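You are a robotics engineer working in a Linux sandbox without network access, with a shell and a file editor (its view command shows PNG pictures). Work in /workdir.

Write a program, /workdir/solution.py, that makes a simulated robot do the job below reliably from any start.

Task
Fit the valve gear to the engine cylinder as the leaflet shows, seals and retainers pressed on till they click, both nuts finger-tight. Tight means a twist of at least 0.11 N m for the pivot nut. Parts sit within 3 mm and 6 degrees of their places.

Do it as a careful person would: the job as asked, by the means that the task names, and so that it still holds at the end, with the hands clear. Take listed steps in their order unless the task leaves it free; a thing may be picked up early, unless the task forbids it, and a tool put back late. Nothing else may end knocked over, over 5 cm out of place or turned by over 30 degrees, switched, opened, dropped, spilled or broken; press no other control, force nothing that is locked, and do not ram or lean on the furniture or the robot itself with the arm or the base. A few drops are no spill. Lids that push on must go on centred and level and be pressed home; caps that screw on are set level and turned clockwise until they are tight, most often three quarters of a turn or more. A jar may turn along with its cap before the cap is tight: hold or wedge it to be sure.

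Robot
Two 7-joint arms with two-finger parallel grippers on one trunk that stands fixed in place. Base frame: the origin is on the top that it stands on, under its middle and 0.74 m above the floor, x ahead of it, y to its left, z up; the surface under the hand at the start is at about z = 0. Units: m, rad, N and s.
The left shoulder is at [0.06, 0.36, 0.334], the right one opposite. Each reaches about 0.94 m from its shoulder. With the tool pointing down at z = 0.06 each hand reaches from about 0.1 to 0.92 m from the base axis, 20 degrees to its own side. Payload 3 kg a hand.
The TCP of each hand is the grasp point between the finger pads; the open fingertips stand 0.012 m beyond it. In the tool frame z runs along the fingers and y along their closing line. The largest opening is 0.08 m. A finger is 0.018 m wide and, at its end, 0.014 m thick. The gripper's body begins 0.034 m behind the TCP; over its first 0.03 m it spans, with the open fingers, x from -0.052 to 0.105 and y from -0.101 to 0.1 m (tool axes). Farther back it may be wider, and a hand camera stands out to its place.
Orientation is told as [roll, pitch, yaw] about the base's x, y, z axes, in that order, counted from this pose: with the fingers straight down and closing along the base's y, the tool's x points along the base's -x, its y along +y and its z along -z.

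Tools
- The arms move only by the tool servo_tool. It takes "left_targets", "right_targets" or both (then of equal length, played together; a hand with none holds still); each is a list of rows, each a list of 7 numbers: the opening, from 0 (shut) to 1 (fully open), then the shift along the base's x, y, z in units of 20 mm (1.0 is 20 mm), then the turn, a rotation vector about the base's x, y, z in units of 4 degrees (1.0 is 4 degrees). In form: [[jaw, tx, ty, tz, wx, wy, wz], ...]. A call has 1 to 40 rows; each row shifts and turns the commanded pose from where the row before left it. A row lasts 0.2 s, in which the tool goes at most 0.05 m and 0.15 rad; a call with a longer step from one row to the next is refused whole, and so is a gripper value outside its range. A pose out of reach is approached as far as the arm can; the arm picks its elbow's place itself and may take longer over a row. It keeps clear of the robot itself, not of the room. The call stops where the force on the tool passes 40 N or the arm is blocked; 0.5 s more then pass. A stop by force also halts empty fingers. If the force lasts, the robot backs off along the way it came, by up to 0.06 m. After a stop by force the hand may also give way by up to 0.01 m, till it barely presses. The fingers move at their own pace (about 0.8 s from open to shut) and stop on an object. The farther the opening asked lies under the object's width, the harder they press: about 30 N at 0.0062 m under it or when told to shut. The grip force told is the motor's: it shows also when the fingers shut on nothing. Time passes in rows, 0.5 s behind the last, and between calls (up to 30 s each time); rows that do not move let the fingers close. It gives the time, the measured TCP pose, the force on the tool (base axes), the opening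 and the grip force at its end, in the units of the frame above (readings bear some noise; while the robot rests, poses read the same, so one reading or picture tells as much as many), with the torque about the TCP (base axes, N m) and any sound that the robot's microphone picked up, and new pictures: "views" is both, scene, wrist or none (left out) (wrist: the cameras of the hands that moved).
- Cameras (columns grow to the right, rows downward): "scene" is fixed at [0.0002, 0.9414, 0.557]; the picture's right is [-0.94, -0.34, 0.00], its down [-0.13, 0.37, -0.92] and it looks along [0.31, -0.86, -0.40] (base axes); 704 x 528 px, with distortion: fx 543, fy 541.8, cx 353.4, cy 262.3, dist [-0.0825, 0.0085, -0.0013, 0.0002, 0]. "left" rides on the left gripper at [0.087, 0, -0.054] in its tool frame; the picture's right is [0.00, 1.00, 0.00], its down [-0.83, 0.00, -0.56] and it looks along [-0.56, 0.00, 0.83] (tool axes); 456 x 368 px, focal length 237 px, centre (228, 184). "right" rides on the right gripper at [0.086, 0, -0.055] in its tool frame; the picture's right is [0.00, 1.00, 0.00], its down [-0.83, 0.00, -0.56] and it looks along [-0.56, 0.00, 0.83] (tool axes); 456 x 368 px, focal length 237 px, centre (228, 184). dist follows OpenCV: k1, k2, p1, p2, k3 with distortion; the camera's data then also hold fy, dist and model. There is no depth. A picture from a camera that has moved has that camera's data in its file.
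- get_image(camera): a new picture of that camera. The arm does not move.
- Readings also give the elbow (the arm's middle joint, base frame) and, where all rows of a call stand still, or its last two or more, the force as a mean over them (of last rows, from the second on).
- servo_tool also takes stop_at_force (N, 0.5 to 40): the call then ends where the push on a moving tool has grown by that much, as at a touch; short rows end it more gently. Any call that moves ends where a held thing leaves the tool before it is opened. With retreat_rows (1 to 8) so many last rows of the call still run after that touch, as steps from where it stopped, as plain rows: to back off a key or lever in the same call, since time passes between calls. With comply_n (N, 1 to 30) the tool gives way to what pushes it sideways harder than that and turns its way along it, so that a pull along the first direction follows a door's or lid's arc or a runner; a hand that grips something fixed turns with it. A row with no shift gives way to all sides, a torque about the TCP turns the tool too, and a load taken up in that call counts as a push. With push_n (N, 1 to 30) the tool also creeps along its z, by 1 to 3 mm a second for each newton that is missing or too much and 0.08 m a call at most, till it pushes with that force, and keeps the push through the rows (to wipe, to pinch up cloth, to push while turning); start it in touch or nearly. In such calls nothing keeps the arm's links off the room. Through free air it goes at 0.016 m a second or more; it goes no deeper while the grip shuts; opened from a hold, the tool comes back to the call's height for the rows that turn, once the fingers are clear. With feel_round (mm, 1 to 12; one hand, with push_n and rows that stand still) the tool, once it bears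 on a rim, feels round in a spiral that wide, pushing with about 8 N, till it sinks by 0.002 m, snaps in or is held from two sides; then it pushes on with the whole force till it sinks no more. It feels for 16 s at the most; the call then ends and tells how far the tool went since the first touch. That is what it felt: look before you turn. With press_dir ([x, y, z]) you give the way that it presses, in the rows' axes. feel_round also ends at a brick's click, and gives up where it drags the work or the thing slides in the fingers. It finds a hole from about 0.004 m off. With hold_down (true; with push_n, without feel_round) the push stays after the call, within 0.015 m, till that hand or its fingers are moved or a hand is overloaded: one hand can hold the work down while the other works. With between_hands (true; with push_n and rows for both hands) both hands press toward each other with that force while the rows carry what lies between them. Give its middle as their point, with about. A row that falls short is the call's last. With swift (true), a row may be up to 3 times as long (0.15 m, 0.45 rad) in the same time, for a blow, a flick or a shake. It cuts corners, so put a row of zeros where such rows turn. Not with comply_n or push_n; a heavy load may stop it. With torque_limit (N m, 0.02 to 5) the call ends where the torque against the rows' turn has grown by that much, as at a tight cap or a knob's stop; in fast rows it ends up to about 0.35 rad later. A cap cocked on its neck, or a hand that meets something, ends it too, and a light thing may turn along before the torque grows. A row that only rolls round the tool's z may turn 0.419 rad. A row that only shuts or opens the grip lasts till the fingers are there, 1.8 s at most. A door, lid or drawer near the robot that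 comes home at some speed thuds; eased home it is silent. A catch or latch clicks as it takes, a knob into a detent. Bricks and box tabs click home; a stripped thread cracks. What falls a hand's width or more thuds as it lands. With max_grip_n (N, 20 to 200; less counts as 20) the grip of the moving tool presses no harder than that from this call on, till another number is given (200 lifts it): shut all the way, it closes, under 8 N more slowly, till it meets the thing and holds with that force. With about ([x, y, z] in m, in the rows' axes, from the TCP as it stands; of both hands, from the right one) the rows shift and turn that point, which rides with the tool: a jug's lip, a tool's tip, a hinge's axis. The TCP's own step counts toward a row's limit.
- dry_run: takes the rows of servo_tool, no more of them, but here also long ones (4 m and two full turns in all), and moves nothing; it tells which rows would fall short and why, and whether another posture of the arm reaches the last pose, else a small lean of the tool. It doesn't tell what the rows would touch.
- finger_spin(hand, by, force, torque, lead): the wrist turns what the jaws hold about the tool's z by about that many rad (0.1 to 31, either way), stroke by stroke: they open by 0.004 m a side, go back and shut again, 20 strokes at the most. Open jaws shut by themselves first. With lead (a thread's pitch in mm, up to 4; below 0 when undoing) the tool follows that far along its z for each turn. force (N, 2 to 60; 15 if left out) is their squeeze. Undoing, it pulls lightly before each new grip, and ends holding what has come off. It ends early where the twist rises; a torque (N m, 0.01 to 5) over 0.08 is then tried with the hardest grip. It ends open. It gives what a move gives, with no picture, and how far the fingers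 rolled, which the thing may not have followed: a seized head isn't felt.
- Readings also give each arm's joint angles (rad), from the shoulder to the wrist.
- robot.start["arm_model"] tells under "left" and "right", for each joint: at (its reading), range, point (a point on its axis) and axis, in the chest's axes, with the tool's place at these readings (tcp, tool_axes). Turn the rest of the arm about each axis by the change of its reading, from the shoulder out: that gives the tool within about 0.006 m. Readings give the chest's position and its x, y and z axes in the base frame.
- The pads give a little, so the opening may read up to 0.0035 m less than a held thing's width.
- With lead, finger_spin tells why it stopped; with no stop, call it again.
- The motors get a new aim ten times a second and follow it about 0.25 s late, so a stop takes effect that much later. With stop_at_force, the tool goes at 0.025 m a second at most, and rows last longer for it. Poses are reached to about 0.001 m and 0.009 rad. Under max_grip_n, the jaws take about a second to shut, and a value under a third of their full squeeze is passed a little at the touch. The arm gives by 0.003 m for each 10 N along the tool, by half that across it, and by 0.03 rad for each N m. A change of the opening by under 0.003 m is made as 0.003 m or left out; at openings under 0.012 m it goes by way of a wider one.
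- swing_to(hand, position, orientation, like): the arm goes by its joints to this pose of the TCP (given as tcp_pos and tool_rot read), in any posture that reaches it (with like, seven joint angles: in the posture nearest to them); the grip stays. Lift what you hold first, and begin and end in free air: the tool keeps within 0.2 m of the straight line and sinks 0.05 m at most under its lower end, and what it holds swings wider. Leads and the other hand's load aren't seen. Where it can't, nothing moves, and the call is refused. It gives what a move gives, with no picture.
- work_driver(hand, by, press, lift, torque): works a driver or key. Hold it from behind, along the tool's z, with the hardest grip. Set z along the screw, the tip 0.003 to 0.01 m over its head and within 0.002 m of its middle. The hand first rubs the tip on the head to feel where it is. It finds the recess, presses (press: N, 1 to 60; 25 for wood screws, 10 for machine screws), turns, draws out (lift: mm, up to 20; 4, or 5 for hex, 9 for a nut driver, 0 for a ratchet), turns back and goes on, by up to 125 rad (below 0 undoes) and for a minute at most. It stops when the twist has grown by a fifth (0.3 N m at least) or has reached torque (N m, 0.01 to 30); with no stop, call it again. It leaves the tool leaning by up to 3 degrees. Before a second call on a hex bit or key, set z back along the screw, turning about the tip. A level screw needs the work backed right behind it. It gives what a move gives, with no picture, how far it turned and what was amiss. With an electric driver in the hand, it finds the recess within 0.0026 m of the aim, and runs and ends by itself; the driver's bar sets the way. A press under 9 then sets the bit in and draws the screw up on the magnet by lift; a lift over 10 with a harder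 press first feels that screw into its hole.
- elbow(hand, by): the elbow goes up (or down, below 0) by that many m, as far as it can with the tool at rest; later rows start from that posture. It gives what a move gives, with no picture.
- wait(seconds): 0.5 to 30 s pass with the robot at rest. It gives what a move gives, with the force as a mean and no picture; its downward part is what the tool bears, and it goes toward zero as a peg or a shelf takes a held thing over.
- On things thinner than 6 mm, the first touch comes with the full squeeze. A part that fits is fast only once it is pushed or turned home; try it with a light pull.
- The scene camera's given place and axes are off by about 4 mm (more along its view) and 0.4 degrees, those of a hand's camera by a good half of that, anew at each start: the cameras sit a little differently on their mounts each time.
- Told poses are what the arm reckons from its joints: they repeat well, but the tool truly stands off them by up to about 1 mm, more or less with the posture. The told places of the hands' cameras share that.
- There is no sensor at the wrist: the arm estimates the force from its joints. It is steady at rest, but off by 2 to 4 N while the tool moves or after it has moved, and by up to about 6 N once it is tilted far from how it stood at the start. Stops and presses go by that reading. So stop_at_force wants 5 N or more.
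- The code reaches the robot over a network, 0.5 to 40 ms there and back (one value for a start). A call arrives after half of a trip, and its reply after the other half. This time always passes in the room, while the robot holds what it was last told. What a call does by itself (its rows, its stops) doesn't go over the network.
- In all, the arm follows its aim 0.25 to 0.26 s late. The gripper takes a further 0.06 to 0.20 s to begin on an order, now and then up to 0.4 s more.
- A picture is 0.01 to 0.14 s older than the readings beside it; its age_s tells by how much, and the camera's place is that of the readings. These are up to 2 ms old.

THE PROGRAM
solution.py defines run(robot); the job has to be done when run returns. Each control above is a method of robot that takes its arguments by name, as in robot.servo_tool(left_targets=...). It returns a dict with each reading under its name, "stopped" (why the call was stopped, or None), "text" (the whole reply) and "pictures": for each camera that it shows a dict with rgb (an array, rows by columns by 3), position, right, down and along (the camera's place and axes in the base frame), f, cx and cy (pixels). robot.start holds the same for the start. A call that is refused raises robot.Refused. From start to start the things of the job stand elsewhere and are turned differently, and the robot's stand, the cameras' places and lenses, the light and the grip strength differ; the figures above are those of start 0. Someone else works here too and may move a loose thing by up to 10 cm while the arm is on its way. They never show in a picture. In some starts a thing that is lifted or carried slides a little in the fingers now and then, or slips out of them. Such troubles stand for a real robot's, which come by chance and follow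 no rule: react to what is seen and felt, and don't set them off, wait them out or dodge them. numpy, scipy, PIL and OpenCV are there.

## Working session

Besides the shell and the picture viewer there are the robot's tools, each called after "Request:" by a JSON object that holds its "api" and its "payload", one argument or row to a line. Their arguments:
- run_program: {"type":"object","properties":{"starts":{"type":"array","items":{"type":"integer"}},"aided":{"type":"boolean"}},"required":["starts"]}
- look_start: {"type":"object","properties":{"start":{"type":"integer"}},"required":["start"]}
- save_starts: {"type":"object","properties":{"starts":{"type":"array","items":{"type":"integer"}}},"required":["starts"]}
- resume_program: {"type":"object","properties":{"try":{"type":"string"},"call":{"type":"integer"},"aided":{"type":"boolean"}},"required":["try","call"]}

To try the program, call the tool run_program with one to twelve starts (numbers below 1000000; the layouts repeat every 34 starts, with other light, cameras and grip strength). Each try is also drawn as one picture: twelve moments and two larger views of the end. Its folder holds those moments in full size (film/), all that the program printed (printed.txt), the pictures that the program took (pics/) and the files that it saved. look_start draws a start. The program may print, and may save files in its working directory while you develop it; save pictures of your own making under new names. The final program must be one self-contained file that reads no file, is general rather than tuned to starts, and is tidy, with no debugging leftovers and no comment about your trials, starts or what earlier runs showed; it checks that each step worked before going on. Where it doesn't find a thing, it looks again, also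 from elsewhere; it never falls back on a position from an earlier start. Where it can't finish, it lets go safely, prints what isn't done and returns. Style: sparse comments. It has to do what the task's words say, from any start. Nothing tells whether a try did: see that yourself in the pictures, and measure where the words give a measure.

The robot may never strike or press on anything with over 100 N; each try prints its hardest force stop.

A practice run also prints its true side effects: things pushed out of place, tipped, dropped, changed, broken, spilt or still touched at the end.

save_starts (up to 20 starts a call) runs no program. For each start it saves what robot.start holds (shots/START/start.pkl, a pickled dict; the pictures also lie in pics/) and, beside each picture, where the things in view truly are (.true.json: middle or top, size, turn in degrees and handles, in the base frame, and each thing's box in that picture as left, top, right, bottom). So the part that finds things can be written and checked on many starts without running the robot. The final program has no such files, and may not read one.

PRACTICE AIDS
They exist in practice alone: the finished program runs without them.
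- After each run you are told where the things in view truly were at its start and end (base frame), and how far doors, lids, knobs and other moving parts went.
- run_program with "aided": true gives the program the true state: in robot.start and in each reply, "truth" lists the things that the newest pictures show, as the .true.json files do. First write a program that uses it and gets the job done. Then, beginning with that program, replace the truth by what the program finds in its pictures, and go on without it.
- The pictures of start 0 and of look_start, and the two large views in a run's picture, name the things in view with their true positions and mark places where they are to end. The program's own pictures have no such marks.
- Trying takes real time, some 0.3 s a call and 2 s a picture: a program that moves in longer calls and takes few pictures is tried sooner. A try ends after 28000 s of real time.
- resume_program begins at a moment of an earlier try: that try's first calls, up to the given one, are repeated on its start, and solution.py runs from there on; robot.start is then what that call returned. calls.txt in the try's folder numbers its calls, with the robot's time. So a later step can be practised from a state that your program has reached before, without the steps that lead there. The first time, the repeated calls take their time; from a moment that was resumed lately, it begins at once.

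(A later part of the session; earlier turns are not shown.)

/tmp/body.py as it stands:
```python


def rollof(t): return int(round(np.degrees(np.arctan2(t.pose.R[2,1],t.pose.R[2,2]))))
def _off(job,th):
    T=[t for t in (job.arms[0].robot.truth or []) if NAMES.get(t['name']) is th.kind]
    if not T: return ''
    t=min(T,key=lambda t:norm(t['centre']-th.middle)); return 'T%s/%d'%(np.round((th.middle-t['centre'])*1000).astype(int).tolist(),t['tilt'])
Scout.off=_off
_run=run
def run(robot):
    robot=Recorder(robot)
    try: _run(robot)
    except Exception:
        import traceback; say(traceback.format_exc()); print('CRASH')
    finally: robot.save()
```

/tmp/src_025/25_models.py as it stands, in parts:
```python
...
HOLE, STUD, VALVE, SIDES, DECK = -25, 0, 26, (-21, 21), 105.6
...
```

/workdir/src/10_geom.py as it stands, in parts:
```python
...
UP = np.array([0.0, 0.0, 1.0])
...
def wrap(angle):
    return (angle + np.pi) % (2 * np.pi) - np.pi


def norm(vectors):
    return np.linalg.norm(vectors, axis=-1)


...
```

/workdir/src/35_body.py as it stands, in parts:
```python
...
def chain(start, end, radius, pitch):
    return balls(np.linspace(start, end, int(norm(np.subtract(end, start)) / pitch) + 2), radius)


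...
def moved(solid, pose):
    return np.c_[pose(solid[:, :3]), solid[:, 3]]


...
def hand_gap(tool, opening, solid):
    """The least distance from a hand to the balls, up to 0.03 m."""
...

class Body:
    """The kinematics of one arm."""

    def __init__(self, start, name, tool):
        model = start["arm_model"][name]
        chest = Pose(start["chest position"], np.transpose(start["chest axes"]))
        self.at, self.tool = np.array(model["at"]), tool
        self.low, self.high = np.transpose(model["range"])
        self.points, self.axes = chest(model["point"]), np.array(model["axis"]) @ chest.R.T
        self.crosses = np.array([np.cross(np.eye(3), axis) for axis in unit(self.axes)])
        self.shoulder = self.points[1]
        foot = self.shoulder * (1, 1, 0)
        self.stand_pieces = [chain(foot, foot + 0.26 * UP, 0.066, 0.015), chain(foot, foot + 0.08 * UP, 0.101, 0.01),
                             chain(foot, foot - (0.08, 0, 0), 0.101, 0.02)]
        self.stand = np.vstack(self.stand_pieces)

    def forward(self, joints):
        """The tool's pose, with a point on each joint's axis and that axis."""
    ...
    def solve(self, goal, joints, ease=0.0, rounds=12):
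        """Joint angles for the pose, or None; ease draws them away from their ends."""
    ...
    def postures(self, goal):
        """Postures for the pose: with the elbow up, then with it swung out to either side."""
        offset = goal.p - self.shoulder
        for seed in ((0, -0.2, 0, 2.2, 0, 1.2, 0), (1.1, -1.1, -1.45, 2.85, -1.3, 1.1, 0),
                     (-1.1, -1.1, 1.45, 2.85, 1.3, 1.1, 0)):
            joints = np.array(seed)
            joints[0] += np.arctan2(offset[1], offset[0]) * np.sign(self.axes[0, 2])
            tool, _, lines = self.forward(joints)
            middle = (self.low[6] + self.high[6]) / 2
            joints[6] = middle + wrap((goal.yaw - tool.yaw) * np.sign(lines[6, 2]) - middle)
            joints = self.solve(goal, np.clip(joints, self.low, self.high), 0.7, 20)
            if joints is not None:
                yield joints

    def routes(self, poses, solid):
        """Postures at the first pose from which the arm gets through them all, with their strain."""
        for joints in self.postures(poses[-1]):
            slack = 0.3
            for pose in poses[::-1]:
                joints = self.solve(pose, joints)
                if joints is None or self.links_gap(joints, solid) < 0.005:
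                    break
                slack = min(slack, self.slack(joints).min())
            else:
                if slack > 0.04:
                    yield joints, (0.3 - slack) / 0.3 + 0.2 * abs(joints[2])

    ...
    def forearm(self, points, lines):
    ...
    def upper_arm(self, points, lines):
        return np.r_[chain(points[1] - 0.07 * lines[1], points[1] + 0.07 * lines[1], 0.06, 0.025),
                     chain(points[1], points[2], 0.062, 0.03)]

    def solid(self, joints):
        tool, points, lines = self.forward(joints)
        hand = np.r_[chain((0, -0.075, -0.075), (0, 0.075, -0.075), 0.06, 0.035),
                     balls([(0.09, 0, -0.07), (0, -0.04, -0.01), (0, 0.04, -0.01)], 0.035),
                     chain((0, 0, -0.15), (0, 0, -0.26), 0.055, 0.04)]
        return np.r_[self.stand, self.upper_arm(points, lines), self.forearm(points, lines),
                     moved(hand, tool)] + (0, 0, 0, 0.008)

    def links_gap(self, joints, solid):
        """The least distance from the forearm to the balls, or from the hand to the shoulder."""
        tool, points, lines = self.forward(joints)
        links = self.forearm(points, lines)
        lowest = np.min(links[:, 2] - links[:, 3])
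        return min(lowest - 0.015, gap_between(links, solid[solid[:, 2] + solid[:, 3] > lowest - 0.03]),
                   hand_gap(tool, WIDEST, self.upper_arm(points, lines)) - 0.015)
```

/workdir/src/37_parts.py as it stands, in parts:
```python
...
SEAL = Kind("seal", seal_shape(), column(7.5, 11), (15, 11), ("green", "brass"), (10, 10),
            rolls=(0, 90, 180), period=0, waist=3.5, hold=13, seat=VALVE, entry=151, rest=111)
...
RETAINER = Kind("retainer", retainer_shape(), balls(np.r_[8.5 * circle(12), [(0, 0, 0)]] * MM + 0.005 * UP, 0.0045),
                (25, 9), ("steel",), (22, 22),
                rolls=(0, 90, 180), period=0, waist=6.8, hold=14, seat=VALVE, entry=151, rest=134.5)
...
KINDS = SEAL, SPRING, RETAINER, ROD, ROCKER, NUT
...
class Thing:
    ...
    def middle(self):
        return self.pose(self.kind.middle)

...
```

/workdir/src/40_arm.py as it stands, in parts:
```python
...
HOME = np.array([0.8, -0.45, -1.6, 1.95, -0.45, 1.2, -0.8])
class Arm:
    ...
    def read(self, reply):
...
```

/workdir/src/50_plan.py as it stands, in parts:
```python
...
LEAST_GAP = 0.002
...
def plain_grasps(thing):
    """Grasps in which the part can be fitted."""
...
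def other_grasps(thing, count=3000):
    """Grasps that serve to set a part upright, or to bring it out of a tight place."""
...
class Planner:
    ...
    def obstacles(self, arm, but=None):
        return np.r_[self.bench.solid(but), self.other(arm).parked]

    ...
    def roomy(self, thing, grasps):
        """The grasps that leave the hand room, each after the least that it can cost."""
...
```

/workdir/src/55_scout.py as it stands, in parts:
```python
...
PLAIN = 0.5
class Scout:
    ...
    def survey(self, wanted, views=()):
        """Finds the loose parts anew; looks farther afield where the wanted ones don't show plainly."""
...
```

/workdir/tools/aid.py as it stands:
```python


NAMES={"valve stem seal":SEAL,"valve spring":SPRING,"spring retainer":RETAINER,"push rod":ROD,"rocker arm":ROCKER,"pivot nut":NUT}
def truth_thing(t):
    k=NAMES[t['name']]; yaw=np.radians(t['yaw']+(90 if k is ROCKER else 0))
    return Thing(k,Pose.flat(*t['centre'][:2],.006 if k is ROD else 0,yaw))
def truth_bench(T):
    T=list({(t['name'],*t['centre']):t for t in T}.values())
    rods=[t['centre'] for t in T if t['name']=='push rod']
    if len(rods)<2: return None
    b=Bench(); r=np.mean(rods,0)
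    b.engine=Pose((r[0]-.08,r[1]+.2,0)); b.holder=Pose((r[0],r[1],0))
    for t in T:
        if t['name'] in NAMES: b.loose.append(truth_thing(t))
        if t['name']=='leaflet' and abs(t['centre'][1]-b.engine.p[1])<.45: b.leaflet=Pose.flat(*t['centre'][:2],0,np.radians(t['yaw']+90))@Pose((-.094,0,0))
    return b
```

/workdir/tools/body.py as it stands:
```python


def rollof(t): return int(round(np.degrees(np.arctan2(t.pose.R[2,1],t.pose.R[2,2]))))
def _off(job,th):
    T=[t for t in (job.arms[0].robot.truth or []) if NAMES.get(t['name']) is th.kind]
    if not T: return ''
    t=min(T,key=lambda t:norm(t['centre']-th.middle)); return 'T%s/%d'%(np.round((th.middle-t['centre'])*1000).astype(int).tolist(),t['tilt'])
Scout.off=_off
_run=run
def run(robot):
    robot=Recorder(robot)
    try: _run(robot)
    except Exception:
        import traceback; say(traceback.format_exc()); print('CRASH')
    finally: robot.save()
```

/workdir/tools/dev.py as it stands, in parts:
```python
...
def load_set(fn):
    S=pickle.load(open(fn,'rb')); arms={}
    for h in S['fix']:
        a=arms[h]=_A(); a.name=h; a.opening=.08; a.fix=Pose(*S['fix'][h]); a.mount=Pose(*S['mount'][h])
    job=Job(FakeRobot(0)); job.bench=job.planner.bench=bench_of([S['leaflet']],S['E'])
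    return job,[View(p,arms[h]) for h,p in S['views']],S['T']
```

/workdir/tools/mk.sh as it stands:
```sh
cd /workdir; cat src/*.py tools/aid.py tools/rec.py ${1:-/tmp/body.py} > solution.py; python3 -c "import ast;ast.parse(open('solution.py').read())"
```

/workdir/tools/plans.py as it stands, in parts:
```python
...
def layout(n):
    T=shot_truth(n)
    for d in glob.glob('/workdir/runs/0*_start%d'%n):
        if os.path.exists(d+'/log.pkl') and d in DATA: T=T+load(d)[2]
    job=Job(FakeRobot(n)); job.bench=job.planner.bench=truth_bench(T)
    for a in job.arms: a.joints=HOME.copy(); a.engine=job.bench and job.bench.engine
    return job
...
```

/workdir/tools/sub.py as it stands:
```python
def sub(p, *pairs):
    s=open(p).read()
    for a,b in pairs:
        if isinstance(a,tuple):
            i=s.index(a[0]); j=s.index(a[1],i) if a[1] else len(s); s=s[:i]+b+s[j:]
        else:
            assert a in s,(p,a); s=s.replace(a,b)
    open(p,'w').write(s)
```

View /workdir/v/a.png

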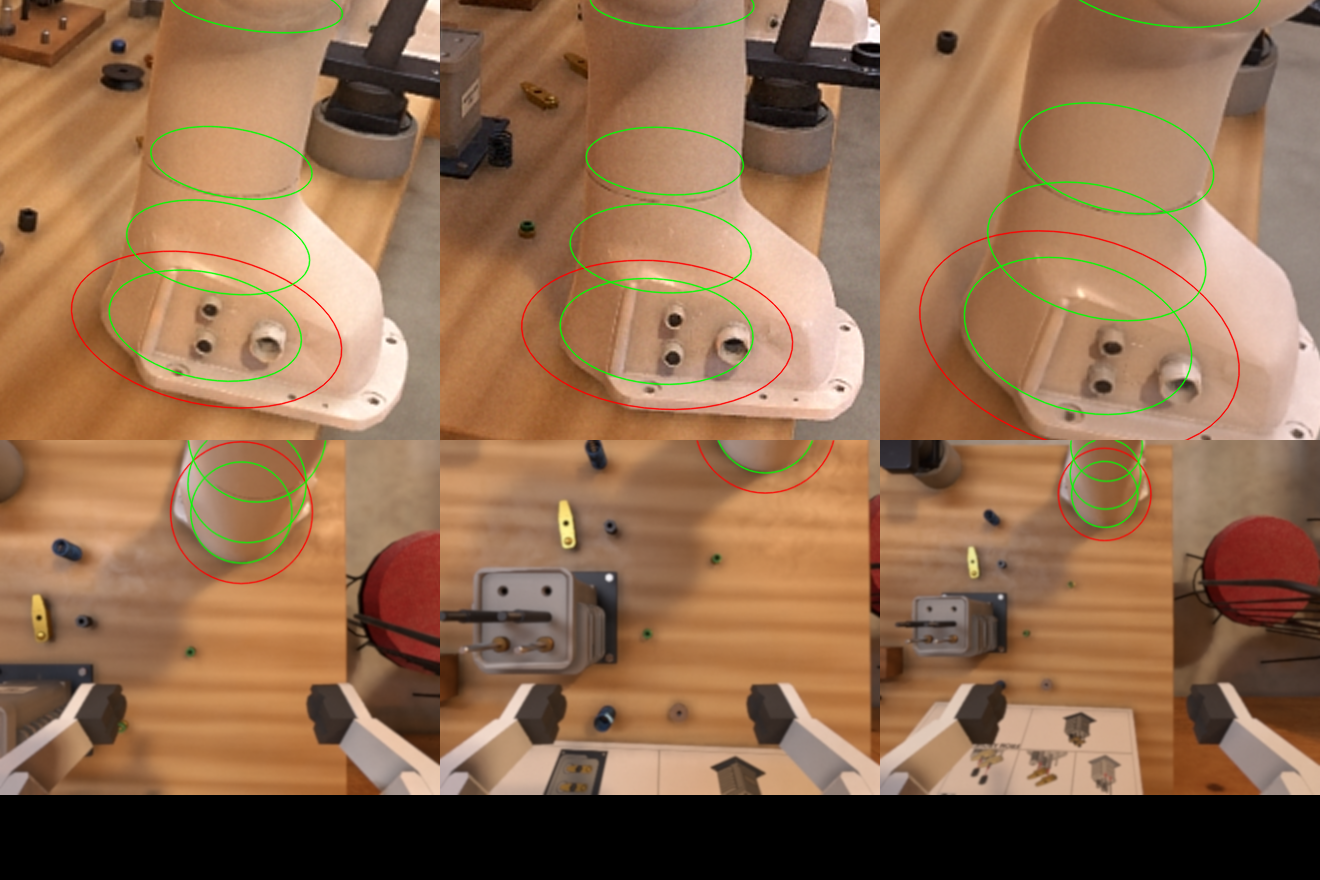

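```bash
cd /workdir && python3 - <<'EOF'
exec(open('tools/sub.py').read())
sub('src/35_body.py',(('        self.stand_pieces =','        self.stand = np'),'''        self.stand_pieces = [chain(foot + 0.1 * UP, foot + 0.26 * UP, 0.06, 0.015),
                             np.vstack([chain(foot + (0, y, z), foot + (-0.08, y, z), radius, 0.02)
                                        for y, z, radius in ((0.035, 0, 0.065), (-0.035, 0, 0.065), (0, 0, 0.076),
                                                             (0, 0.025, 0.072), (0, 0.05, 0.068), (0, 0.075, 0.064))])]
'''),
('''        return np.r_[self.stand, self.upper_arm(points, lines), self.forearm(points, lines),
                     moved(hand, tool)] + (0, 0, 0, 0.008)''','''        links = np.r_[self.upper_arm(points, lines), self.forearm(points, lines), moved(hand, tool)]
        return np.r_[self.stand, links + (0, 0, 0, 0.008)]'''))
EOF
OMP_NUM_THREADS=1 python3 /tmp/d4.py | grep -v "^4 \|^25 "; OMP_NUM_THREADS=1 python3 tools/plans.py 4 25 16
```

```text
179
left {'links -2': 46, 'links -1': 48, 'links 0': 46, 'links -3': 22, 'ik': 14, 'slack': 3}
   right 2.32 54 -0.15 2 [ 1.35  0.96 -0.02  1.48 -0.08  0.56  0.47]
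right {'links 0': 87, 'links -1': 42, 'links -4': 7, 'hand': 19, 'links -3': 6, 'links -2': 14, 'links -5': 3, 'ok': 1}
3298
   left -0.06 -53 -0.0 18 [ 1.28 -0.43 -2.36  2.99 -2.05  0.33  0.02]
   left -0.03 -53 0.01 18 [ 1.3  -0.42 -2.36  2.99 -2.04  0.34  0.03]
   left -0.02 -53 0.02 18 [ 1.3  -0.42 -2.36  2.99 -2.04  0.35  0.03]
   left -0.0 -53 -0.02 18 [ 1.26 -0.44 -2.37  2.98 -2.06  0.32  0.01]
left {'ok': 300, 'slack': 92, 'links 0': 3, 'links -2': 8, 'ik': 6, 'links -1': 4}
right {'ik': 395, 'hand': 16, 'links -1': 1, 'links -2': 1}
4 12 [0.34 0.38] r l l* l l NONE:retainer[-104.  -22.] r l r l* r stage-nut-r(0.0) l* 7s
25 12 [0.34 0.38] l l* l* l r l r l stage-roc-l(2.2) l* l* stage-nut-l(1.4) l* stage-nut-r(0.1) l* 21s
16 12 [0.34 0.28] l* r stage-spr-l(0.4) l* stage-spr-r(0.1) r stage-ret-r(0.4) r stage-ret-l(1.2) l* r r l* r r r 22s
```

```bash
cd /workdir && cat > /tmp/d5.py <<'EOF'
__name__='x'; exec(open('/workdir/tools/plans.py').read())
import collections
n,kind=4,RETAINER
job=layout(n); b=job.bench; P=job.planner; L,R=job.arms
for k in KINDS[:KINDS.index(kind)]:
    b.loose=[t for t in b.loose if t.kind is not k]; b.fitted+=[(k,s) for s in SIDES]
th=min([t for t in b.loose if t.kind is kind],key=lambda t:t.middle[0]+abs(t.middle[1]-.4))
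opts=P.roomy(th,itertools.chain(plain_grasps(th),other_grasps(th,12000)))
print(collections.Counter(int(np.degrees(wrap(g.tool.yaw-np.pi))//10*10) for _,g in opts), np.percentile([np.arcsin(g.tool.R[2,0]) for _,g in opts],[0,50,100]))
for H in (HOME,[0,-.45,-1.6,1.95,-.45,1.2,-.8],[-.4,-.45,-1.6,1.95,-.45,1.2,-.8],[-.3,-.6,-.8,2.2,-.45,1.2,-.8]):
    tool,p,l=L.body.forward(np.array(H)); print('tool',tool.p,'elbow',p[3],'j2 axis',l[1],'down',tool.R[2,2].round(2))
    L.parked=L.body.solid(np.array(H)); solid=P.obstacles(R,th); C=collections.Counter()
    for bd,g in opts:
        if hand_gap(g.tool,g.opening,solid)<LEAST_GAP: C['hand']+=1; continue
        Q=list(R.body.postures(g.tool))
        if not Q: C['ik']+=1; continue
        q=max(Q,key=lambda q:R.body.links_gap(q,solid)); F=R.body.forearm(*R.body.forward(q)[1:])
        D=cdist(F[:,:3],solid[:,:3])-F[:,3:]-solid[:,3]; i,j=np.unravel_index(D.argmin(),D.shape)
        C['ok' if D.min()>.005 else (int(i),*solid[j,:3].round(2).tolist())]+=1
    print(C.most_common(6))
EOF
OMP_NUM_THREADS=1 python3 /tmp/d5.py
```

```text
Counter({30: 53, 20: 44, 40: 26, -30: 25, -40: 9, 10: 9, 50: 7, -20: 6}) [-0.39 -0.17  0.06]
tool [0.39 0.82 0.35] elbow [0.02 0.52 0.62] j2 axis [0.72 0.7  0.  ] down -1.0
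[((31, -0.03, 0.0, 0.42), 55), ((4, 0.06, 0.36, 0.22), 36), ((31, -0.03, 0.0, 0.44), 34), ('hand', 19), ((4, 0.06, 0.36, 0.2), 14), ((31, -0.02, 0.0, 0.39), 11)]
tool [-0.04  0.92  0.35] elbow [-0.08  0.44  0.62] j2 axis [0. 1. 0.] down -1.0
[((31, -0.03, 0.0, 0.42), 55), ((4, 0.06, 0.36, 0.22), 37), ((31, -0.03, 0.0, 0.44), 34), ((4, 0.06, 0.36, 0.2), 21), ((31, -0.02, 0.0, 0.39), 12), ((31, -0.02, 0.0, 0.37), 8)]
tool [-0.25  0.84  0.35] elbow [-0.1   0.38  0.62] j2 axis [-0.39  0.92  0.  ] down -1.0
[((31, -0.03, 0.0, 0.42), 46), ((31, -0.03, 0.0, 0.44), 26), ((4, 0.06, 0.36, 0.2), 21), ((4, 0.06, 0.36, 0.22), 21), ((8, 0.09, 0.3, 0.33), 18), ('hand', 17)]
tool [0.2  0.82 0.45] elbow [-0.08  0.38  0.63] j2 axis [-0.3   0.96  0.  ] down -0.98
[((31, -0.03, 0.0, 0.42), 52), ((31, -0.03, 0.0, 0.44), 29), ((4, 0.06, 0.36, 0.22), 28), ((4, 0.06, 0.36, 0.2), 21), ((31, -0.02, 0.0, 0.39), 12), ((8, 0.08, 0.29, 0.33), 10)]
```

```bash
cd /workdir && python3 - <<'EOF'
exec(open('tools/sub.py').read())
sub('src/35_body.py',(('        """Postures for the pose: with','    def routes'),'''        """Postures for the pose: with the elbow up, then with it swung out more and more."""
        offset = goal.p - self.shoulder
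        seeds = [((0, -0.2, 0, 2.2, 0, 1.2, 0), 0.7)]
        for seed, ease in (0.4, 0.5, -0.5, 1.9, 0.3, 0.9, 0), 0, (1.1, -1.1, -1.45, 2.85, -1.3, 1.1, 0), 0.7:
            pass
        for seed, ease in seeds:
            joints = np.array(seed)
            joints[0] += np.arctan2(offset[1], offset[0]) * np.sign(self.axes[0, 2])
            tool, _, lines = self.forward(joints)
            middle = (self.low[6] + self.high[6]) / 2
            joints[6] = middle + wrap((goal.yaw - tool.yaw) * np.sign(lines[6, 2]) - middle)
            joints = self.solve(goal, np.clip(joints, self.low, self.high), ease, 20)
            if joints is not None:
                yield joints

'''),(('        seeds = [((0','            joints = np.array(seed)'),'''        for seed, way, ease in ((ELBOW_UP, 1, 0.7), (ELBOW_ASIDE, 1, 0), (ELBOW_ASIDE, -1, 0),
                                (ELBOW_OUT, 1, 0.7), (ELBOW_OUT, -1, 0.7)):
'''),('            joints = np.array(seed)','            joints = np.multiply(seed, way ** np.arange(1, 8))'),
('class Body:','''ELBOW_UP = 0, -0.2, 0, 2.2, 0, 1.2, 0
ELBOW_ASIDE = 0.5, 0.4, -0.6, 2.0, -0.3, 1.0, 0
ELBOW_OUT = 1.1, -1.1, -1.45, 2.85, -1.3, 1.1, 0


class Body:'''))
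EOF
OMP_NUM_THREADS=1 python3 /tmp/d4.py | grep -v "^4 \|^25 " | head -8;  OMP_NUM_THREADS=1 python3 tools/plans.py 4 25 16
```

```text
179
   left 0.69 -25 -0.13 7 [ 0.36  0.26 -0.17  2.93  2.74  0.19 -2.98]
   left 0.95 -29 -0.18 7 [ 0.18  0.24 -0.07  2.96  2.77  0.23 -3.16]
   left 0.95 -25 -0.13 6 [ 0.41  0.27 -0.2   2.93  2.72  0.19 -2.93]
   left 1.21 -28 -0.2 5 [ 0.15  0.23 -0.05  2.96  2.78  0.26 -3.17]
left {'links -2': 36, 'links -1': 40, 'links 0': 46, 'links -3': 21, 'ok': 19, 'ik': 12, 'slack': 5}
   right 0.29 32 -0.18 11 [ 1.23  0.99  0.14  1.42 -0.4   0.64  1.07]
   right 0.29 32 -0.17 11 [ 1.23  0.99  0.15  1.42 -0.39  0.65  1.04]
4 12 [0.34 0.38] r l l* l l stage-ret-r(0.2) l* r l r l* r stage-nut-r(0.0) l* 9s
25 12 [0.34 0.38] l l* l* l r l r l stage-roc-l(2.2) l* l* stage-nut-l(1.4) l* stage-nut-r(0.1) l* 32s
16 12 [0.34 0.28] l* r stage-spr-l(0.4) l* stage-spr-r(0.2) r stage-ret-r(0.4) r stage-ret-l(1.2) l* r r l* r r r 29s
```

```bash
cd /workdir && cat > /tmp/c5.py <<'EOF'
exec(open('/workdir/tools/dev.py').read())
import time,resource
bad=0
for fn in sorted(glob.glob('/tmp/sets/*.pkl'))[::int(sys.argv[1])]:
    job,V,T=load_set(fn); job.visit=lambda *a,**k:[]; job.short_of=lambda k:False
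    _s=say; say=lambda *a:0; t=time.time(); job.survey(SEAL,V); say=_s
    out=[]
    for th in job.bench.loose:
        ok=any(NAMES.get(t['name']) is th.kind and norm(t['centre']-th.middle)<.012 for t in T)
        if ok!=(th.merit>PLAIN): out.append((th.kind.name,ok,round(float(th.merit),2),(th.middle-job.bench.engine.p)[:2].round(2)))
    miss=[t['name'] for t in T if t['name'] in NAMES and t['centre'][2]<.03 and not any(norm(t['centre']-th.middle)<.012 for th in job.bench.loose)]
    C=job.bench.clutter; near=C[C[:,1]>job.bench.engine.p[1]-.38]
    print(fn[10:-4],out,miss,len(near),(near[:,:2].mean(0)-job.bench.engine.p[:2]).round(2) if len(near) else '','%.0fs'%(time.time()-t),resource.getrusage(0).ru_maxrss//1000)
EOF
OMP_NUM_THREADS=1 python3 /tmp/c5.py 1 | sed 's/array//g'
```

```text
024_35_4 [] [] 0  9s 270
024_41_194 [] [] 203 [0.37 0.37] 9s 270
024_41_4 [] [] 24 [0.36 0.41] 9s 270
024_41_524 [] [] 17 [ 0.13 -0.19] 6s 270
024_41_60 [] ['valve stem seal'] 171 [0.36 0.37] 9s 272
024_41_724 [] [] 11 [ 0.13 -0.19] 6s 272
025_71_304 [] [] 72 [0.37 0.4 ] 6s 272
025_71_4 [] [] 72 [0.35 0.26] 7s 272
025_73_203 [] [] 166 [0.36 0.39] 6s 272
025_73_4 [] [] 109 [0.37 0.37] 7s 272
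025_74_164 [] [] 45 [0.34 0.29] 9s 273
025_74_3 [] [] 136 [0.36 0.29] 7s 273
025_76_4 [] [] 230 [ 0.38 -0.03] 9s 273
025_77_313 [] [] 282 [0.37 0.34] 5s 273
025_77_4 [] [] 84 [0.38 0.37] 6s 273
025_77_407 [('rocker arm', True, 0.33, ([-0.06, -0.4 ]))] [] 62 [0.38 0.34] 8s 273
025_78_122 [] [] 285 [0.35 0.39] 8s 273
025_78_4 [] [] 36 [0.35 0.41] 6s 273
025_78_401 [] [] 13 [ 0.39 -0.09] 9s 273
025_79_226 [] [] 0  9s 276
025_79_268 [] [] 61 [0.39 0.38] 9s 276
025_79_3 [] [] 0  9s 277
025_80_4 [] [] 1 [ 0.32 -0.04] 7s 277
025_80_67 [] [] 0  6s 277
025_81_3 [] [] 60 [0.37 0.38] 7s 277
025_82_138 [] [] 235 [0.36 0.37] 9s 277
025_82_201 [] [] 0  8s 279
025_82_273 [] [] 0  8s 279
025_82_321 [] [] 267 [0.36 0.36] 5s 279
025_82_4 [] [] 60 [0.36 0.39] 9s 279
```

```bash
cd /workdir && cp tools/body.py /tmp/body.py && sh tools/mk.sh
```

```text
(no output)
```

Request:
{"api": "run_program", "payload": {
  "starts": [106,117,118,119,120,121,122,123,124,125,126,127],
  "aided": true
}}

```text
start 106: the program ran to its end; ended at 487 s after 299 calls; force stops 0; side effects: none; picture: runs/027_start106/film.png
truly, at the start (base frame, m): valve spring middle [0.254, 0.672, 0.017], turned -131.0 degrees; push rod middle [0.42, 0.204, 0.071], turned -90.0 degrees; rocker arm middle [0.324, 0.223, 0.007], turned -158.0 degrees; valve spring middle [0.419, 0.506, 0.017], turned -100.0 degrees; push rod middle [0.42, 0.156, 0.071], turned -90.0 degrees; rocker arm middle [0.169, 0.082, 0.007], turned 129.0 degrees; valve stem seal middle [0.447, 0.286, 0.006], turned -157.0 degrees; spring retainer middle [0.314, 0.688, 0.005], turned -118.0 degrees; pivot nut middle [0.549, 0.161, 0.008], turned -123.0 degrees; valve stem seal middle [0.492, 0.299, 0.006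], turned 30.0 degrees; spring retainer middle [0.236, 0.358, 0.005], turned 43.0 degrees; pivot nut middle [0.226, 0.302, 0.008], turned 136.0 degrees; leaflet middle [0.625, 0.508, 0.133], turned -88.0 degrees; input shaft middle [0.425, -0.075, 0.052], turned -90.0 degrees; dowel pin middle [0.372, -0.075, 0.023], turned -90.0 degrees; idler shaft middle [0.425, -0.135, 0.033], turned -90.0 degrees
truly, at the end (base frame, m): valve spring middle [0.365, 0.401, 0.122], turned -86.0 degrees; push rod middle [0.42, 0.204, 0.071], turned -90.0 degrees; rocker arm middle [0.324, 0.223, 0.007], turned -158.0 degrees; valve spring middle [0.366, 0.358, 0.122], turned -112.0 degrees; push rod middle [0.42, 0.156, 0.071], turned -90.0 degrees; rocker arm middle [0.169, 0.082, 0.007], turned 129.0 degrees; spring retainer middle [0.366, 0.359, 0.139], turned -117.0 degrees; pivot nut middle [0.549, 0.161, 0.008], turned -123.0 degrees; valve stem seal middle [0.366, 0.401, 0.117], turned -77.0 degrees; spring retainer middle [0.236, 0.358, 0.005], turned 43.0 degrees; pivot nut middle [0.226, 0.302, 0.008], turned 136.0 degrees; clogged filter middle [0.29, -0.91, 0.023], turned -90.0 degrees; gear cover middle [0.395, -0.55, 0.023], turned -90.0 degrees
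Stopped: the retainer would not go on
Not done: 1 x retainer
Not done: 2 x push rod
Not done: 2 x rocker arm
Not done: 2 x nut

start 117: the program ran to its end; ended at 1180 s after 591 calls; force stops 1, the hardest at 40 N; side effects: none; picture: runs/027_start117/film.png
truly, at the start (base frame, m): valve spring middle [0.327, 0.227, 0.017], turned -11.0 degrees; push rod middle [0.42, -0.096, 0.071], turned -90.0 degrees; rocker arm middle [0.286, -0.034, 0.007], turned 80.0 degrees; valve spring middle [0.239, 0.103, 0.017], turned 145.0 degrees; push rod middle [0.42, -0.144, 0.071], turned -90.0 degrees; rocker arm middle [0.3, -0.189, 0.007], turned -113.0 degrees; valve stem seal middle [0.45, 0.012, 0.006], turned -77.0 degrees; spring retainer middle [0.228, 0.161, 0.005], turned -167.0 degrees; pivot nut middle [0.106, 0.039, 0.008], turned 134.0 degrees; spring retainer middle [0.293, 0.277, 0.005], turned -21.0 degrees; pivot nut middle [0.269, -0.096, 0.008], turned 67.0 degrees; leaflet middle [0.604, 0.176, 0.133], turned -92.0 degrees
truly, at the end (base frame, m): valve spring middle [0.366, 0.101, 0.122], turned 34.0 degrees; push rod middle [0.282, 0.058, 0.064], turned -81.0 degrees; rocker arm middle [0.339, 0.101, 0.15], turned -90.0 degrees; valve spring middle [0.366, 0.059, 0.122], turned -152.0 degrees; push rod middle [0.315, 0.101, 0.085], turned -90.0 degrees; rocker arm middle [0.339, 0.059, 0.15], turned -92.0 degrees; valve stem seal middle [0.366, 0.101, 0.117], turned -94.0 degrees; spring retainer middle [0.366, 0.059, 0.139], turned -165.0 degrees; pivot nut middle [0.34, 0.059, 0.162], turned 70.0 degrees; valve stem seal middle [0.366, 0.059, 0.117], turned 138.0 degrees; spring retainer middle [0.366,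 0.101, 0.139], turned -21.0 degrees; pivot nut middle [0.34, 0.101, 0.162], turned 72.0 degrees; gear cover middle [0.395, -0.85, 0.023], turned -90.0 degrees; cluster gear middle [0.265, -0.81, 0.016], turned -90.0 degrees; leaflet middle [0.624, -0.65, 0.133], turned -90.0 degrees; gear case middle [0.295, -0.65, 0.036], turned -90.0 degrees

start 118: the program ran to its end; ended at 1284 s after 609 calls; force stops 1, the hardest at 40 N; side effects: none; picture: runs/027_start118/film.png
truly, at the start (base frame, m): valve spring middle [0.372, 0.389, 0.017], turned -91.0 degrees; push rod middle [0.42, 0.104, 0.071], turned -90.0 degrees; rocker arm middle [0.44, 0.41, 0.007], turned 28.0 degrees; valve spring middle [0.244, 0.394, 0.017], turned 168.0 degrees; push rod middle [0.42, 0.056, 0.071], turned -90.0 degrees; rocker arm middle [0.287, 0.129, 0.007], turned -155.0 degrees; valve stem seal middle [0.371, 0.52, 0.006], turned -72.0 degrees; spring retainer middle [0.304, 0.426, 0.005], turned -10.0 degrees; pivot nut middle [0.221, 0.038, 0.008], turned 45.0 degrees; valve stem seal middle [0.235, 0.265, 0.006], turned 25.0 degrees; spring retainer middle [0.449, 0.292, 0.005], turned 41.0 degrees; pivot nut middle [0.319, -0.083, 0.008], turned 63.0 degrees; leaflet middle [0.629, 0.384, 0.133], turned -89.0 degrees; input shaft middle [0.425, -0.175, 0.052], turned -90.0 degrees
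truly, at the end (base frame, m): valve spring middle [0.367, 0.259, 0.122], turned 80.0 degrees; push rod middle [0.315, 0.259, 0.085], turned -90.0 degrees; rocker arm middle [0.339, 0.301, 0.15], turned -90.0 degrees; valve spring middle [0.366, 0.302, 0.122], turned 54.0 degrees; push rod middle [0.315, 0.301, 0.085], turned -90.0 degrees; rocker arm middle [0.34, 0.259, 0.15], turned -90.0 degrees; spring retainer middle [0.366, 0.301, 0.139], turned 165.0 degrees; pivot nut middle [0.34, 0.301, 0.162], turned 74.0 degrees; valve stem seal middle [0.366, 0.301, 0.117], turned 24.0 degrees; spring retainer middle [0.366, 0.259, 0.139], turned 15.0 degrees; pivot nut middle [0.34, 0.259, 0.162], turned 15.0 degrees; gear cover middle [0.395, -0.65, 0.023], turned -90.0 degrees; clogged filter middle [0.29, -1.01, 0.023], turned -90.0 degrees; cluster gear middle [0.265, -0.61, 0.016], turned -90.0 degrees

start 119: the program ran to its end; ended at 1372 s after 689 calls; force stops 0; side effects: none; picture: runs/027_start119/film.png
truly, at the start (base frame, m): valve spring middle [0.361, 0.205, 0.017], turned 106.0 degrees; push rod middle [0.37, -0.096, 0.071], turned -90.0 degrees; rocker arm middle [0.331, -0.264, 0.007], turned -165.0 degrees; valve spring middle [0.25, 0.346, 0.017], turned -143.0 degrees; push rod middle [0.37, -0.144, 0.071], turned -90.0 degrees; rocker arm middle [0.209, -0.123, 0.007], turned -76.0 degrees; valve stem seal middle [0.314, 0.232, 0.006], turned 118.0 degrees; spring retainer middle [0.253, 0.191, 0.005], turned 75.0 degrees; pivot nut middle [0.298, -0.173, 0.008], turned -94.0 degrees; valve stem seal middle [0.352, -0.024, 0.006], turned -172.0 degrees; spring retainer middle [0.384, 0.103, 0.005], turned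 16.0 degrees; pivot nut middle [0.192, 0.007, 0.008], turned 72.0 degrees; leaflet middle [0.576, 0.23, 0.133], turned -88.0 degrees
truly, at the end (base frame, m): valve spring middle [0.316, 0.059, 0.122], turned -165.0 degrees; push rod middle [0.265, 0.059, 0.085], turned -90.0 degrees; rocker arm middle [0.289, 0.101, 0.15], turned -90.0 degrees; push rod middle [0.265, 0.101, 0.085], turned -120.0 degrees; rocker arm middle [0.289, 0.059, 0.15], turned -90.0 degrees; spring retainer middle [0.316, 0.059, 0.139], turned 179.0 degrees; pivot nut middle [0.29, 0.059, 0.162], turned -46.0 degrees; spring retainer middle [0.316, 0.101, 0.139], turned 21.0 degrees; pivot nut middle [0.29, 0.101, 0.162], turned -106.0 degrees; gear cover middle [0.345, -0.85, 0.023], turned -90.0 degrees; leaflet middle [0.574, -0.65, 0.133], turned -90.0 degrees; gear case middle [0.245, -0.65, 0.036], turned -90.0 degrees

start 120: the program ran to its end; ended at 967 s after 501 calls; force stops 0; side effects: none; picture: runs/027_start120/film.png
truly, at the start (base frame, m): valve spring middle [0.471, 0.015, 0.017], turned 45.0 degrees; push rod middle [0.42, -0.096, 0.071], turned -90.0 degrees; rocker arm middle [0.412, -0.237, 0.007], turned -17.0 degrees; valve spring middle [0.173, 0.143, 0.017], turned -51.0 degrees; push rod middle [0.42, -0.144, 0.071], turned -90.0 degrees; rocker arm middle [0.078, -0.127, 0.007], turned 154.0 degrees; valve stem seal middle [0.479, 0.142, 0.006], turned -99.0 degrees; spring retainer middle [0.354, 0.195, 0.005], turned 14.0 degrees; pivot nut middle [0.253, -0.048, 0.008], turned -39.0 degrees; valve stem seal middle [0.201, 0.021, 0.006], turned -98.0 degrees; spring retainer middle [0.308, 0.291, 0.005], turned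 -118.0 degrees; pivot nut middle [0.161, -0.179, 0.008], turned -18.0 degrees; leaflet middle [0.614, 0.154, 0.133], turned -87.0 degrees
truly, at the end (base frame, m): valve spring middle [0.365, 0.059, 0.122], turned 30.0 degrees; push rod middle [0.315, 0.101, 0.085], turned -89.0 degrees; rocker arm middle [0.338, 0.059, 0.15], turned -90.0 degrees; push rod middle [0.315, 0.059, 0.085], turned -90.0 degrees; rocker arm middle [0.339, 0.101, 0.15], turned -91.0 degrees; spring retainer middle [0.366, 0.101, 0.139], turned 135.0 degrees; pivot nut middle [0.34, 0.101, 0.162], turned -4.0 degrees; spring retainer middle [0.366, 0.059, 0.139], turned -117.0 degrees; pivot nut middle [0.34, 0.059, 0.162], turned 10.0 degrees; gear cover middle [0.395, -0.85, 0.023], turned -90.0 degrees; cluster gear middle [0.265, -0.81, 0.016], turned -90.0 degrees; leaflet middle [0.624, -0.65, 0.133], turned -90.0 degrees; gear case middle [0.295, -0.65, 0.036], turned -90.0 degrees

start 121: the program ran to its end; ended at 270 s after 107 calls; force stops 0; side effects: none; picture: runs/027_start121/film.png
truly, at the start (base frame, m): valve spring middle [0.471, 0.162, 0.017], turned -48.0 degrees; push rod middle [0.42, -0.096, 0.071], turned -90.0 degrees; rocker arm middle [0.399, -0.03, 0.007], turned 66.0 degrees; valve spring middle [0.333, 0.207, 0.017], turned 156.0 degrees; push rod middle [0.42, -0.144, 0.071], turned -90.0 degrees; rocker arm middle [0.248, -0.089, 0.007], turned -167.0 degrees; valve stem seal middle [0.146, 0.264, 0.006], turned 32.0 degrees; spring retainer middle [0.388, 0.302, 0.005], turned 48.0 degrees; pivot nut middle [0.452, -0.254, 0.008], turned 44.0 degrees; valve stem seal middle [0.382, 0.21, 0.006], turned 177.0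 degrees; spring retainer middle [0.166, 0.118, 0.005], turned -77.0 degrees; pivot nut middle [0.238, 0.049, 0.008], turned -69.0 degrees; leaflet middle [0.623, 0.167, 0.133], turned -87.0 degrees
truly, at the end (base frame, m): valve spring middle [0.471, 0.162, 0.017], turned -48.0 degrees; push rod middle [0.42, -0.096, 0.071], turned -90.0 degrees; rocker arm middle [0.399, -0.03, 0.007], turned 66.0 degrees; valve spring middle [0.333, 0.207, 0.017], turned 156.0 degrees; push rod middle [0.42, -0.144, 0.071], turned -90.0 degrees; rocker arm middle [0.248, -0.089, 0.007], turned -167.0 degrees; valve stem seal middle [0.146, 0.264, 0.006], turned 32.0 degrees; spring retainer middle [0.388, 0.302, 0.005], turned 48.0 degrees; pivot nut middle [0.452, -0.254, 0.008], turned 44.0 degrees; valve stem seal middle [0.366, 0.059, 0.117], turned -47.0 degrees; spring retainer middle [0.166, 0.118, 0.005], turned -77.0 degrees; pivot nut middle [0.238, 0.049, 0.008], turned -69.0 degrees; gear cover middle [0.395, -0.85, 0.023], turned -90.0 degrees; cluster gear middle [0.265, -0.81, 0.016], turned -90.0 degrees; leaflet middle [0.624, -0.65, 0.133], turned -90.0 degrees; gear case middle [0.295, -0.65, 0.036], turned -90.0 degrees
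Stopped: the seal would not go on
Not done: 1 x seal
Not done: 2 x spring
Not done: 2 x retainer
Not done: 2 x push rod
Not done: 2 x rocker arm
Not done: 2 x nut

start 122: the program ran to its end; ended at 1250 s after 582 calls; force stops 0; side effects: none; picture: runs/027_start122/film.png
truly, at the start (base frame, m): valve spring middle [0.413, 0.249, 0.017], turned -37.0 degrees; push rod middle [0.42, -0.096, 0.071], turned -90.0 degrees; rocker arm middle [0.457, 0.09, 0.007], turned 0.0 degrees; valve spring middle [0.315, 0.44, 0.017], turned 63.0 degrees; push rod middle [0.42, -0.144, 0.071], turned -90.0 degrees; rocker arm middle [0.298, -0.088, 0.007], turned -5.0 degrees; spring retainer middle [0.247, 0.367, 0.005], turned -173.0 degrees; valve stem seal middle [0.428, 0.196, 0.006], turned 78.0 degrees; spring retainer middle [0.368, 0.327, 0.005], turned -116.0 degrees; pivot nut middle [0.55, -0.22, 0.008], turned -103.0 degrees; leaflet middle [0.62, 0.164, 0.133], turned -90.0 degrees
truly, at the end (base frame, m): valve spring middle [0.366, 0.06, 0.122], turned -52.0 degrees; push rod middle [0.315, 0.101, 0.085], turned -90.0 degrees; rocker arm middle [0.339, 0.059, 0.15], turned -89.0 degrees; valve spring middle [0.366, 0.1, 0.122], turned 154.0 degrees; push rod middle [0.314, 0.059, 0.085], turned -90.0 degrees; rocker arm middle [0.339, 0.101, 0.15], turned -90.0 degrees; pivot nut middle [0.34, 0.059, 0.162], turned -4.0 degrees; spring retainer middle [0.366, 0.101, 0.139], turned -120.0 degrees; pivot nut middle [0.34, 0.101, 0.162], turned -125.0 degrees; gear cover middle [0.395, -0.85, 0.023], turned -90.0 degrees; cluster gear middle [0.265, -0.81, 0.016], turned -90.0 degrees; leaflet middle [0.624, -0.65, 0.133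], turned -90.0 degrees; gear case middle [0.295, -0.65, 0.036], turned -90.0 degrees

start 123: the program ran to its end; ended at 1293 s after 661 calls; force stops 0; side effects: none; picture: runs/027_start123/film.png
truly, at the start (base frame, m): valve spring middle [0.382, 0.369, 0.017], turned -96.0 degrees; push rod middle [0.42, -0.046, 0.071], turned -90.0 degrees; rocker arm middle [0.467, 0.151, 0.007], turned -61.0 degrees; valve spring middle [0.229, 0.318, 0.017], turned -44.0 degrees; push rod middle [0.42, -0.094, 0.071], turned -90.0 degrees; rocker arm middle [0.287, -0.1, 0.007], turned 27.0 degrees; valve stem seal middle [0.43, 0.365, 0.006], turned 68.0 degrees; spring retainer middle [0.221, 0.206, 0.005], turned 35.0 degrees; pivot nut middle [0.206, 0.0, 0.008], turned 175.0 degrees; valve stem seal middle [0.405, 0.021, 0.006], turned -61.0 degrees; spring retainer middle [0.213, 0.092, 0.005], turned -101.0 degrees; pivot nut middle [0.421, -0.216, 0.008], turned -23.0 degrees; leaflet middle [0.633, 0.158, 0.133], turned -91.0 degrees
truly, at the end (base frame, m): valve spring middle [0.366, 0.109, 0.122], turned -99.0 degrees; push rod middle [0.316, 0.151, 0.085], turned -90.0 degrees; rocker arm middle [0.339, 0.151, 0.15], turned -93.0 degrees; valve spring middle [0.367, 0.151, 0.122], turned -165.0 degrees; push rod middle [0.316, 0.109, 0.085], turned -90.0 degrees; rocker arm middle [0.339, 0.109, 0.15], turned -90.0 degrees; valve stem seal middle [0.366, 0.151, 0.117], turned 41.0 degrees; spring retainer middle [0.366, 0.109, 0.139], turned 41.0 degrees; pivot nut middle [0.34, 0.109, 0.162], turned -166.0 degrees; valve stem seal middle [0.366, 0.109, 0.117], turned 44.0 degrees; spring retainer middle [0.366,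 0.151, 0.139], turned -104.0 degrees; pivot nut middle [0.34, 0.151, 0.162], turned 41.0 degrees; gear cover middle [0.395, -0.8, 0.023], turned -90.0 degrees; cluster gear middle [0.265, -0.76, 0.016], turned -90.0 degrees; gear case middle [0.295, -0.6, 0.036], turned -90.0 degrees; leaflet middle [0.632, -0.581, 0.133], turned -93.0 degrees

start 124: the program ran to its end; ended at 1147 s after 586 calls; force stops 0; side effects: none; picture: runs/027_start124/film.png
truly, at the start (base frame, m): valve spring middle [0.4, 0.242, 0.017], turned -72.0 degrees; push rod middle [0.42, -0.096, 0.071], turned -90.0 degrees; valve spring middle [0.286, 0.247, 0.017], turned -36.0 degrees; push rod middle [0.42, -0.144, 0.071], turned -90.0 degrees; rocker arm middle [0.436, -0.227, 0.007], turned 22.0 degrees; valve stem seal middle [0.263, -0.066, 0.006], turned 5.0 degrees; spring retainer middle [0.213, 0.031, 0.005], turned 57.0 degrees; valve stem seal middle [0.304, 0.199, 0.006], turned -84.0 degrees; spring retainer middle [0.487, 0.304, 0.005], turned 73.0 degrees; pivot nut middle [0.277, -0.198, 0.008], turned 77.0 degrees; leaflet middle [0.624, 0.18, 0.133], turned -90.0 degrees
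truly, at the end (base frame, m): valve spring middle [0.365, 0.059, 0.122], turned -105.0 degrees; push rod middle [0.315, 0.059, 0.085], turned -84.0 degrees; rocker arm middle [0.34, 0.059, 0.15], turned -90.0 degrees; valve spring middle [0.366, 0.102, 0.122], turned -37.0 degrees; push rod middle [0.315, 0.101, 0.085], turned -90.0 degrees; rocker arm middle [0.34, 0.101, 0.15], turned -90.0 degrees; valve stem seal middle [0.366, 0.101, 0.117], turned -11.0 degrees; spring retainer middle [0.366, 0.101, 0.139], turned 56.0 degrees; pivot nut middle [0.34, 0.059, 0.162], turned 133.0 degrees; spring retainer middle [0.366, 0.059, 0.139], turned 74.0 degrees; pivot nut middle [0.34, 0.101, 0.162], turned 136.0 degrees; gear cover middle [0.395, -0.85, 0.023], turned -90.0 degrees; leaflet middle [0.624, -0.65, 0.133], turned -90.0 degrees; gear case middle [0.295, -0.65, 0.036], turned -90.0 degrees

start 125: the program ran to its end; ended at 1864 s after 915 calls; force stops 2, the hardest at 40 N; side effects: none; picture: runs/027_start125/film.png
truly, at the start (base frame, m): valve spring middle [0.421, 0.038, 0.017], turned -9.0 degrees; push rod middle [0.37, -0.096, 0.071], turned -90.0 degrees; rocker arm middle [0.358, 0.276, 0.007], turned 6.0 degrees; valve spring middle [0.411, 0.302, 0.017], turned 26.0 degrees; push rod middle [0.37, -0.144, 0.071], turned -90.0 degrees; valve stem seal middle [0.428, -0.004, 0.006], turned -137.0 degrees; spring retainer middle [0.169, 0.127, 0.005], turned 50.0 degrees; pivot nut middle [0.405, 0.107, 0.008], turned -79.0 degrees; valve stem seal middle [0.418, 0.169, 0.006], turned -72.0 degrees; spring retainer middle [0.185, 0.292, 0.005], turned 105.0 degrees; pivot nut middle [0.203, -0.07, 0.008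], turned -54.0 degrees; leaflet middle [0.574, 0.18, 0.133], turned -90.0 degrees; input shaft middle [0.375, -0.375, 0.052], turned -90.0 degrees
truly, at the end (base frame, m): valve spring middle [0.316, 0.102, 0.122], turned -143.0 degrees; push rod middle [0.265, 0.101, 0.085], turned -90.0 degrees; rocker arm middle [0.289, 0.101, 0.15], turned -90.0 degrees; valve spring middle [0.317, 0.059, 0.122], turned 75.0 degrees; push rod middle [0.265, 0.059, 0.085], turned -90.0 degrees; rocker arm middle [0.289, 0.059, 0.15], turned -90.0 degrees; spring retainer middle [0.316, 0.059, 0.139], turned 48.0 degrees; pivot nut middle [0.29, 0.059, 0.162], turned 75.0 degrees; valve stem seal middle [0.316, 0.101, 0.117], turned -83.0 degrees; spring retainer middle [0.316, 0.101, 0.139], turned 102.0 degrees; pivot nut middle [0.29, 0.101, 0.162], turned -109.0 degrees; gear cover middle [0.345, -0.85, 0.023], turned -90.0 degrees; leaflet middle [0.574, -0.65, 0.133], turned -90.0 degrees; gear case middle [0.245, -0.65, 0.036], turned -90.0 degrees

start 126: the program ran to its end; ended at 922 s after 454 calls; force stops 0; side effects: none; picture: runs/027_start126/film.png
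truly, at the start (base frame, m): valve spring middle [0.33, 0.012, 0.017], turned -78.0 degrees; push rod middle [0.42, -0.046, 0.071], turned -90.0 degrees; rocker arm middle [0.319, -0.185, 0.007], turned -37.0 degrees; valve spring middle [0.372, 0.282, 0.017], turned -171.0 degrees; push rod middle [0.42, -0.094, 0.071], turned -90.0 degrees; rocker arm middle [0.149, 0.073, 0.007], turned 170.0 degrees; valve stem seal middle [0.487, 0.309, 0.006], turned -67.0 degrees; spring retainer middle [0.438, 0.188, 0.005], turned 27.0 degrees; pivot nut middle [0.268, -0.011, 0.008], turned -41.0 degrees; valve stem seal middle [0.396, 0.322, 0.006], turned -14.0 degrees; spring retainer middle [0.199, 0.059, 0.005], turned -138.0 degrees; pivot nut middle [0.504, -0.077, 0.008], turned -92.0 degrees; leaflet middle [0.628, 0.231, 0.133], turned -89.0 degrees
truly, at the end (base frame, m): valve spring middle [0.365, 0.151, 0.122], turned -166.0 degrees; push rod middle [0.314, 0.151, 0.085], turned -90.0 degrees; rocker arm middle [0.339, 0.151, 0.15], turned -90.0 degrees; push rod middle [0.314, 0.109, 0.085], turned -90.0 degrees; rocker arm middle [0.339, 0.109, 0.15], turned -90.0 degrees; spring retainer middle [0.366, 0.109, 0.139], turned 14.0 degrees; pivot nut middle [0.34, 0.109, 0.162], turned 72.0 degrees; spring retainer middle [0.366, 0.151, 0.139], turned -136.0 degrees; pivot nut middle [0.34, 0.151, 0.162], turned -48.0 degrees; gear cover middle [0.395, -0.8, 0.023], turned -90.0 degrees; cluster gear middle [0.265, -0.76, 0.016], turned -90.0 degrees; leaflet middle [0.624, -0.6, 0.133], turned -90.0 degrees; gear case middle [0.295, -0.6, 0.036], turned -90.0 degrees

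start 127: the program ran to its end; ended at 1226 s after 699 calls; force stops 1, the hardest at 40 N; side effects: none; picture: runs/027_start127/film.png
truly, at the start (base frame, m): valve spring middle [0.317, 0.613, 0.017], turned -114.0 degrees; push rod middle [0.42, 0.204, 0.071], turned -90.0 degrees; rocker arm middle [0.227, 0.451, 0.007], turned 127.0 degrees; valve spring middle [0.464, 0.394, 0.017], turned -55.0 degrees; push rod middle [0.42, 0.156, 0.071], turned -90.0 degrees; valve stem seal middle [0.425, 0.515, 0.006], turned 56.0 degrees; spring retainer middle [0.256, 0.287, 0.005], turned -117.0 degrees; pivot nut middle [0.168, 0.48, 0.008], turned 108.0 degrees; valve stem seal middle [0.242, 0.57, 0.006], turned -18.0 degrees; spring retainer middle [0.427, 0.709, 0.005], turned 61.0 degrees; pivot nut middle [0.354, 0.261, 0.008], turned 114.0 degrees; leaflet middle [0.634, 0.48, 0.133], turned -90.0 degrees; input shaft middle [0.425, -0.075, 0.052], turned -90.0 degrees; dowel pin middle [0.372, -0.075, 0.023], turned -90.0 degrees
truly, at the end (base frame, m): valve spring middle [0.367, 0.359, 0.122], turned -144.0 degrees; push rod middle [0.316, 0.359, 0.085], turned -91.0 degrees; rocker arm middle [0.227, 0.451, 0.007], turned 127.0 degrees; valve spring middle [0.367, 0.402, 0.122], turned 172.0 degrees; push rod middle [0.315, 0.401, 0.085], turned -90.0 degrees; spring retainer middle [0.366, 0.401, 0.139], turned -64.0 degrees; pivot nut middle [0.168, 0.48, 0.008], turned 108.0 degrees; valve stem seal middle [0.366, 0.401, 0.117], turned 73.0 degrees; spring retainer middle [0.366, 0.359, 0.139], turned 61.0 degrees; pivot nut middle [0.354, 0.261, 0.008], turned 114.0 degrees; clogged filter middle [0.29, -0.91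, 0.023], turned -90.0 degrees; gear cover middle [0.395, -0.55, 0.023], turned -90.0 degrees
Stopped: the rocker arm would not go on
Not done: 2 x rocker arm
Not done: 2 x nut
```

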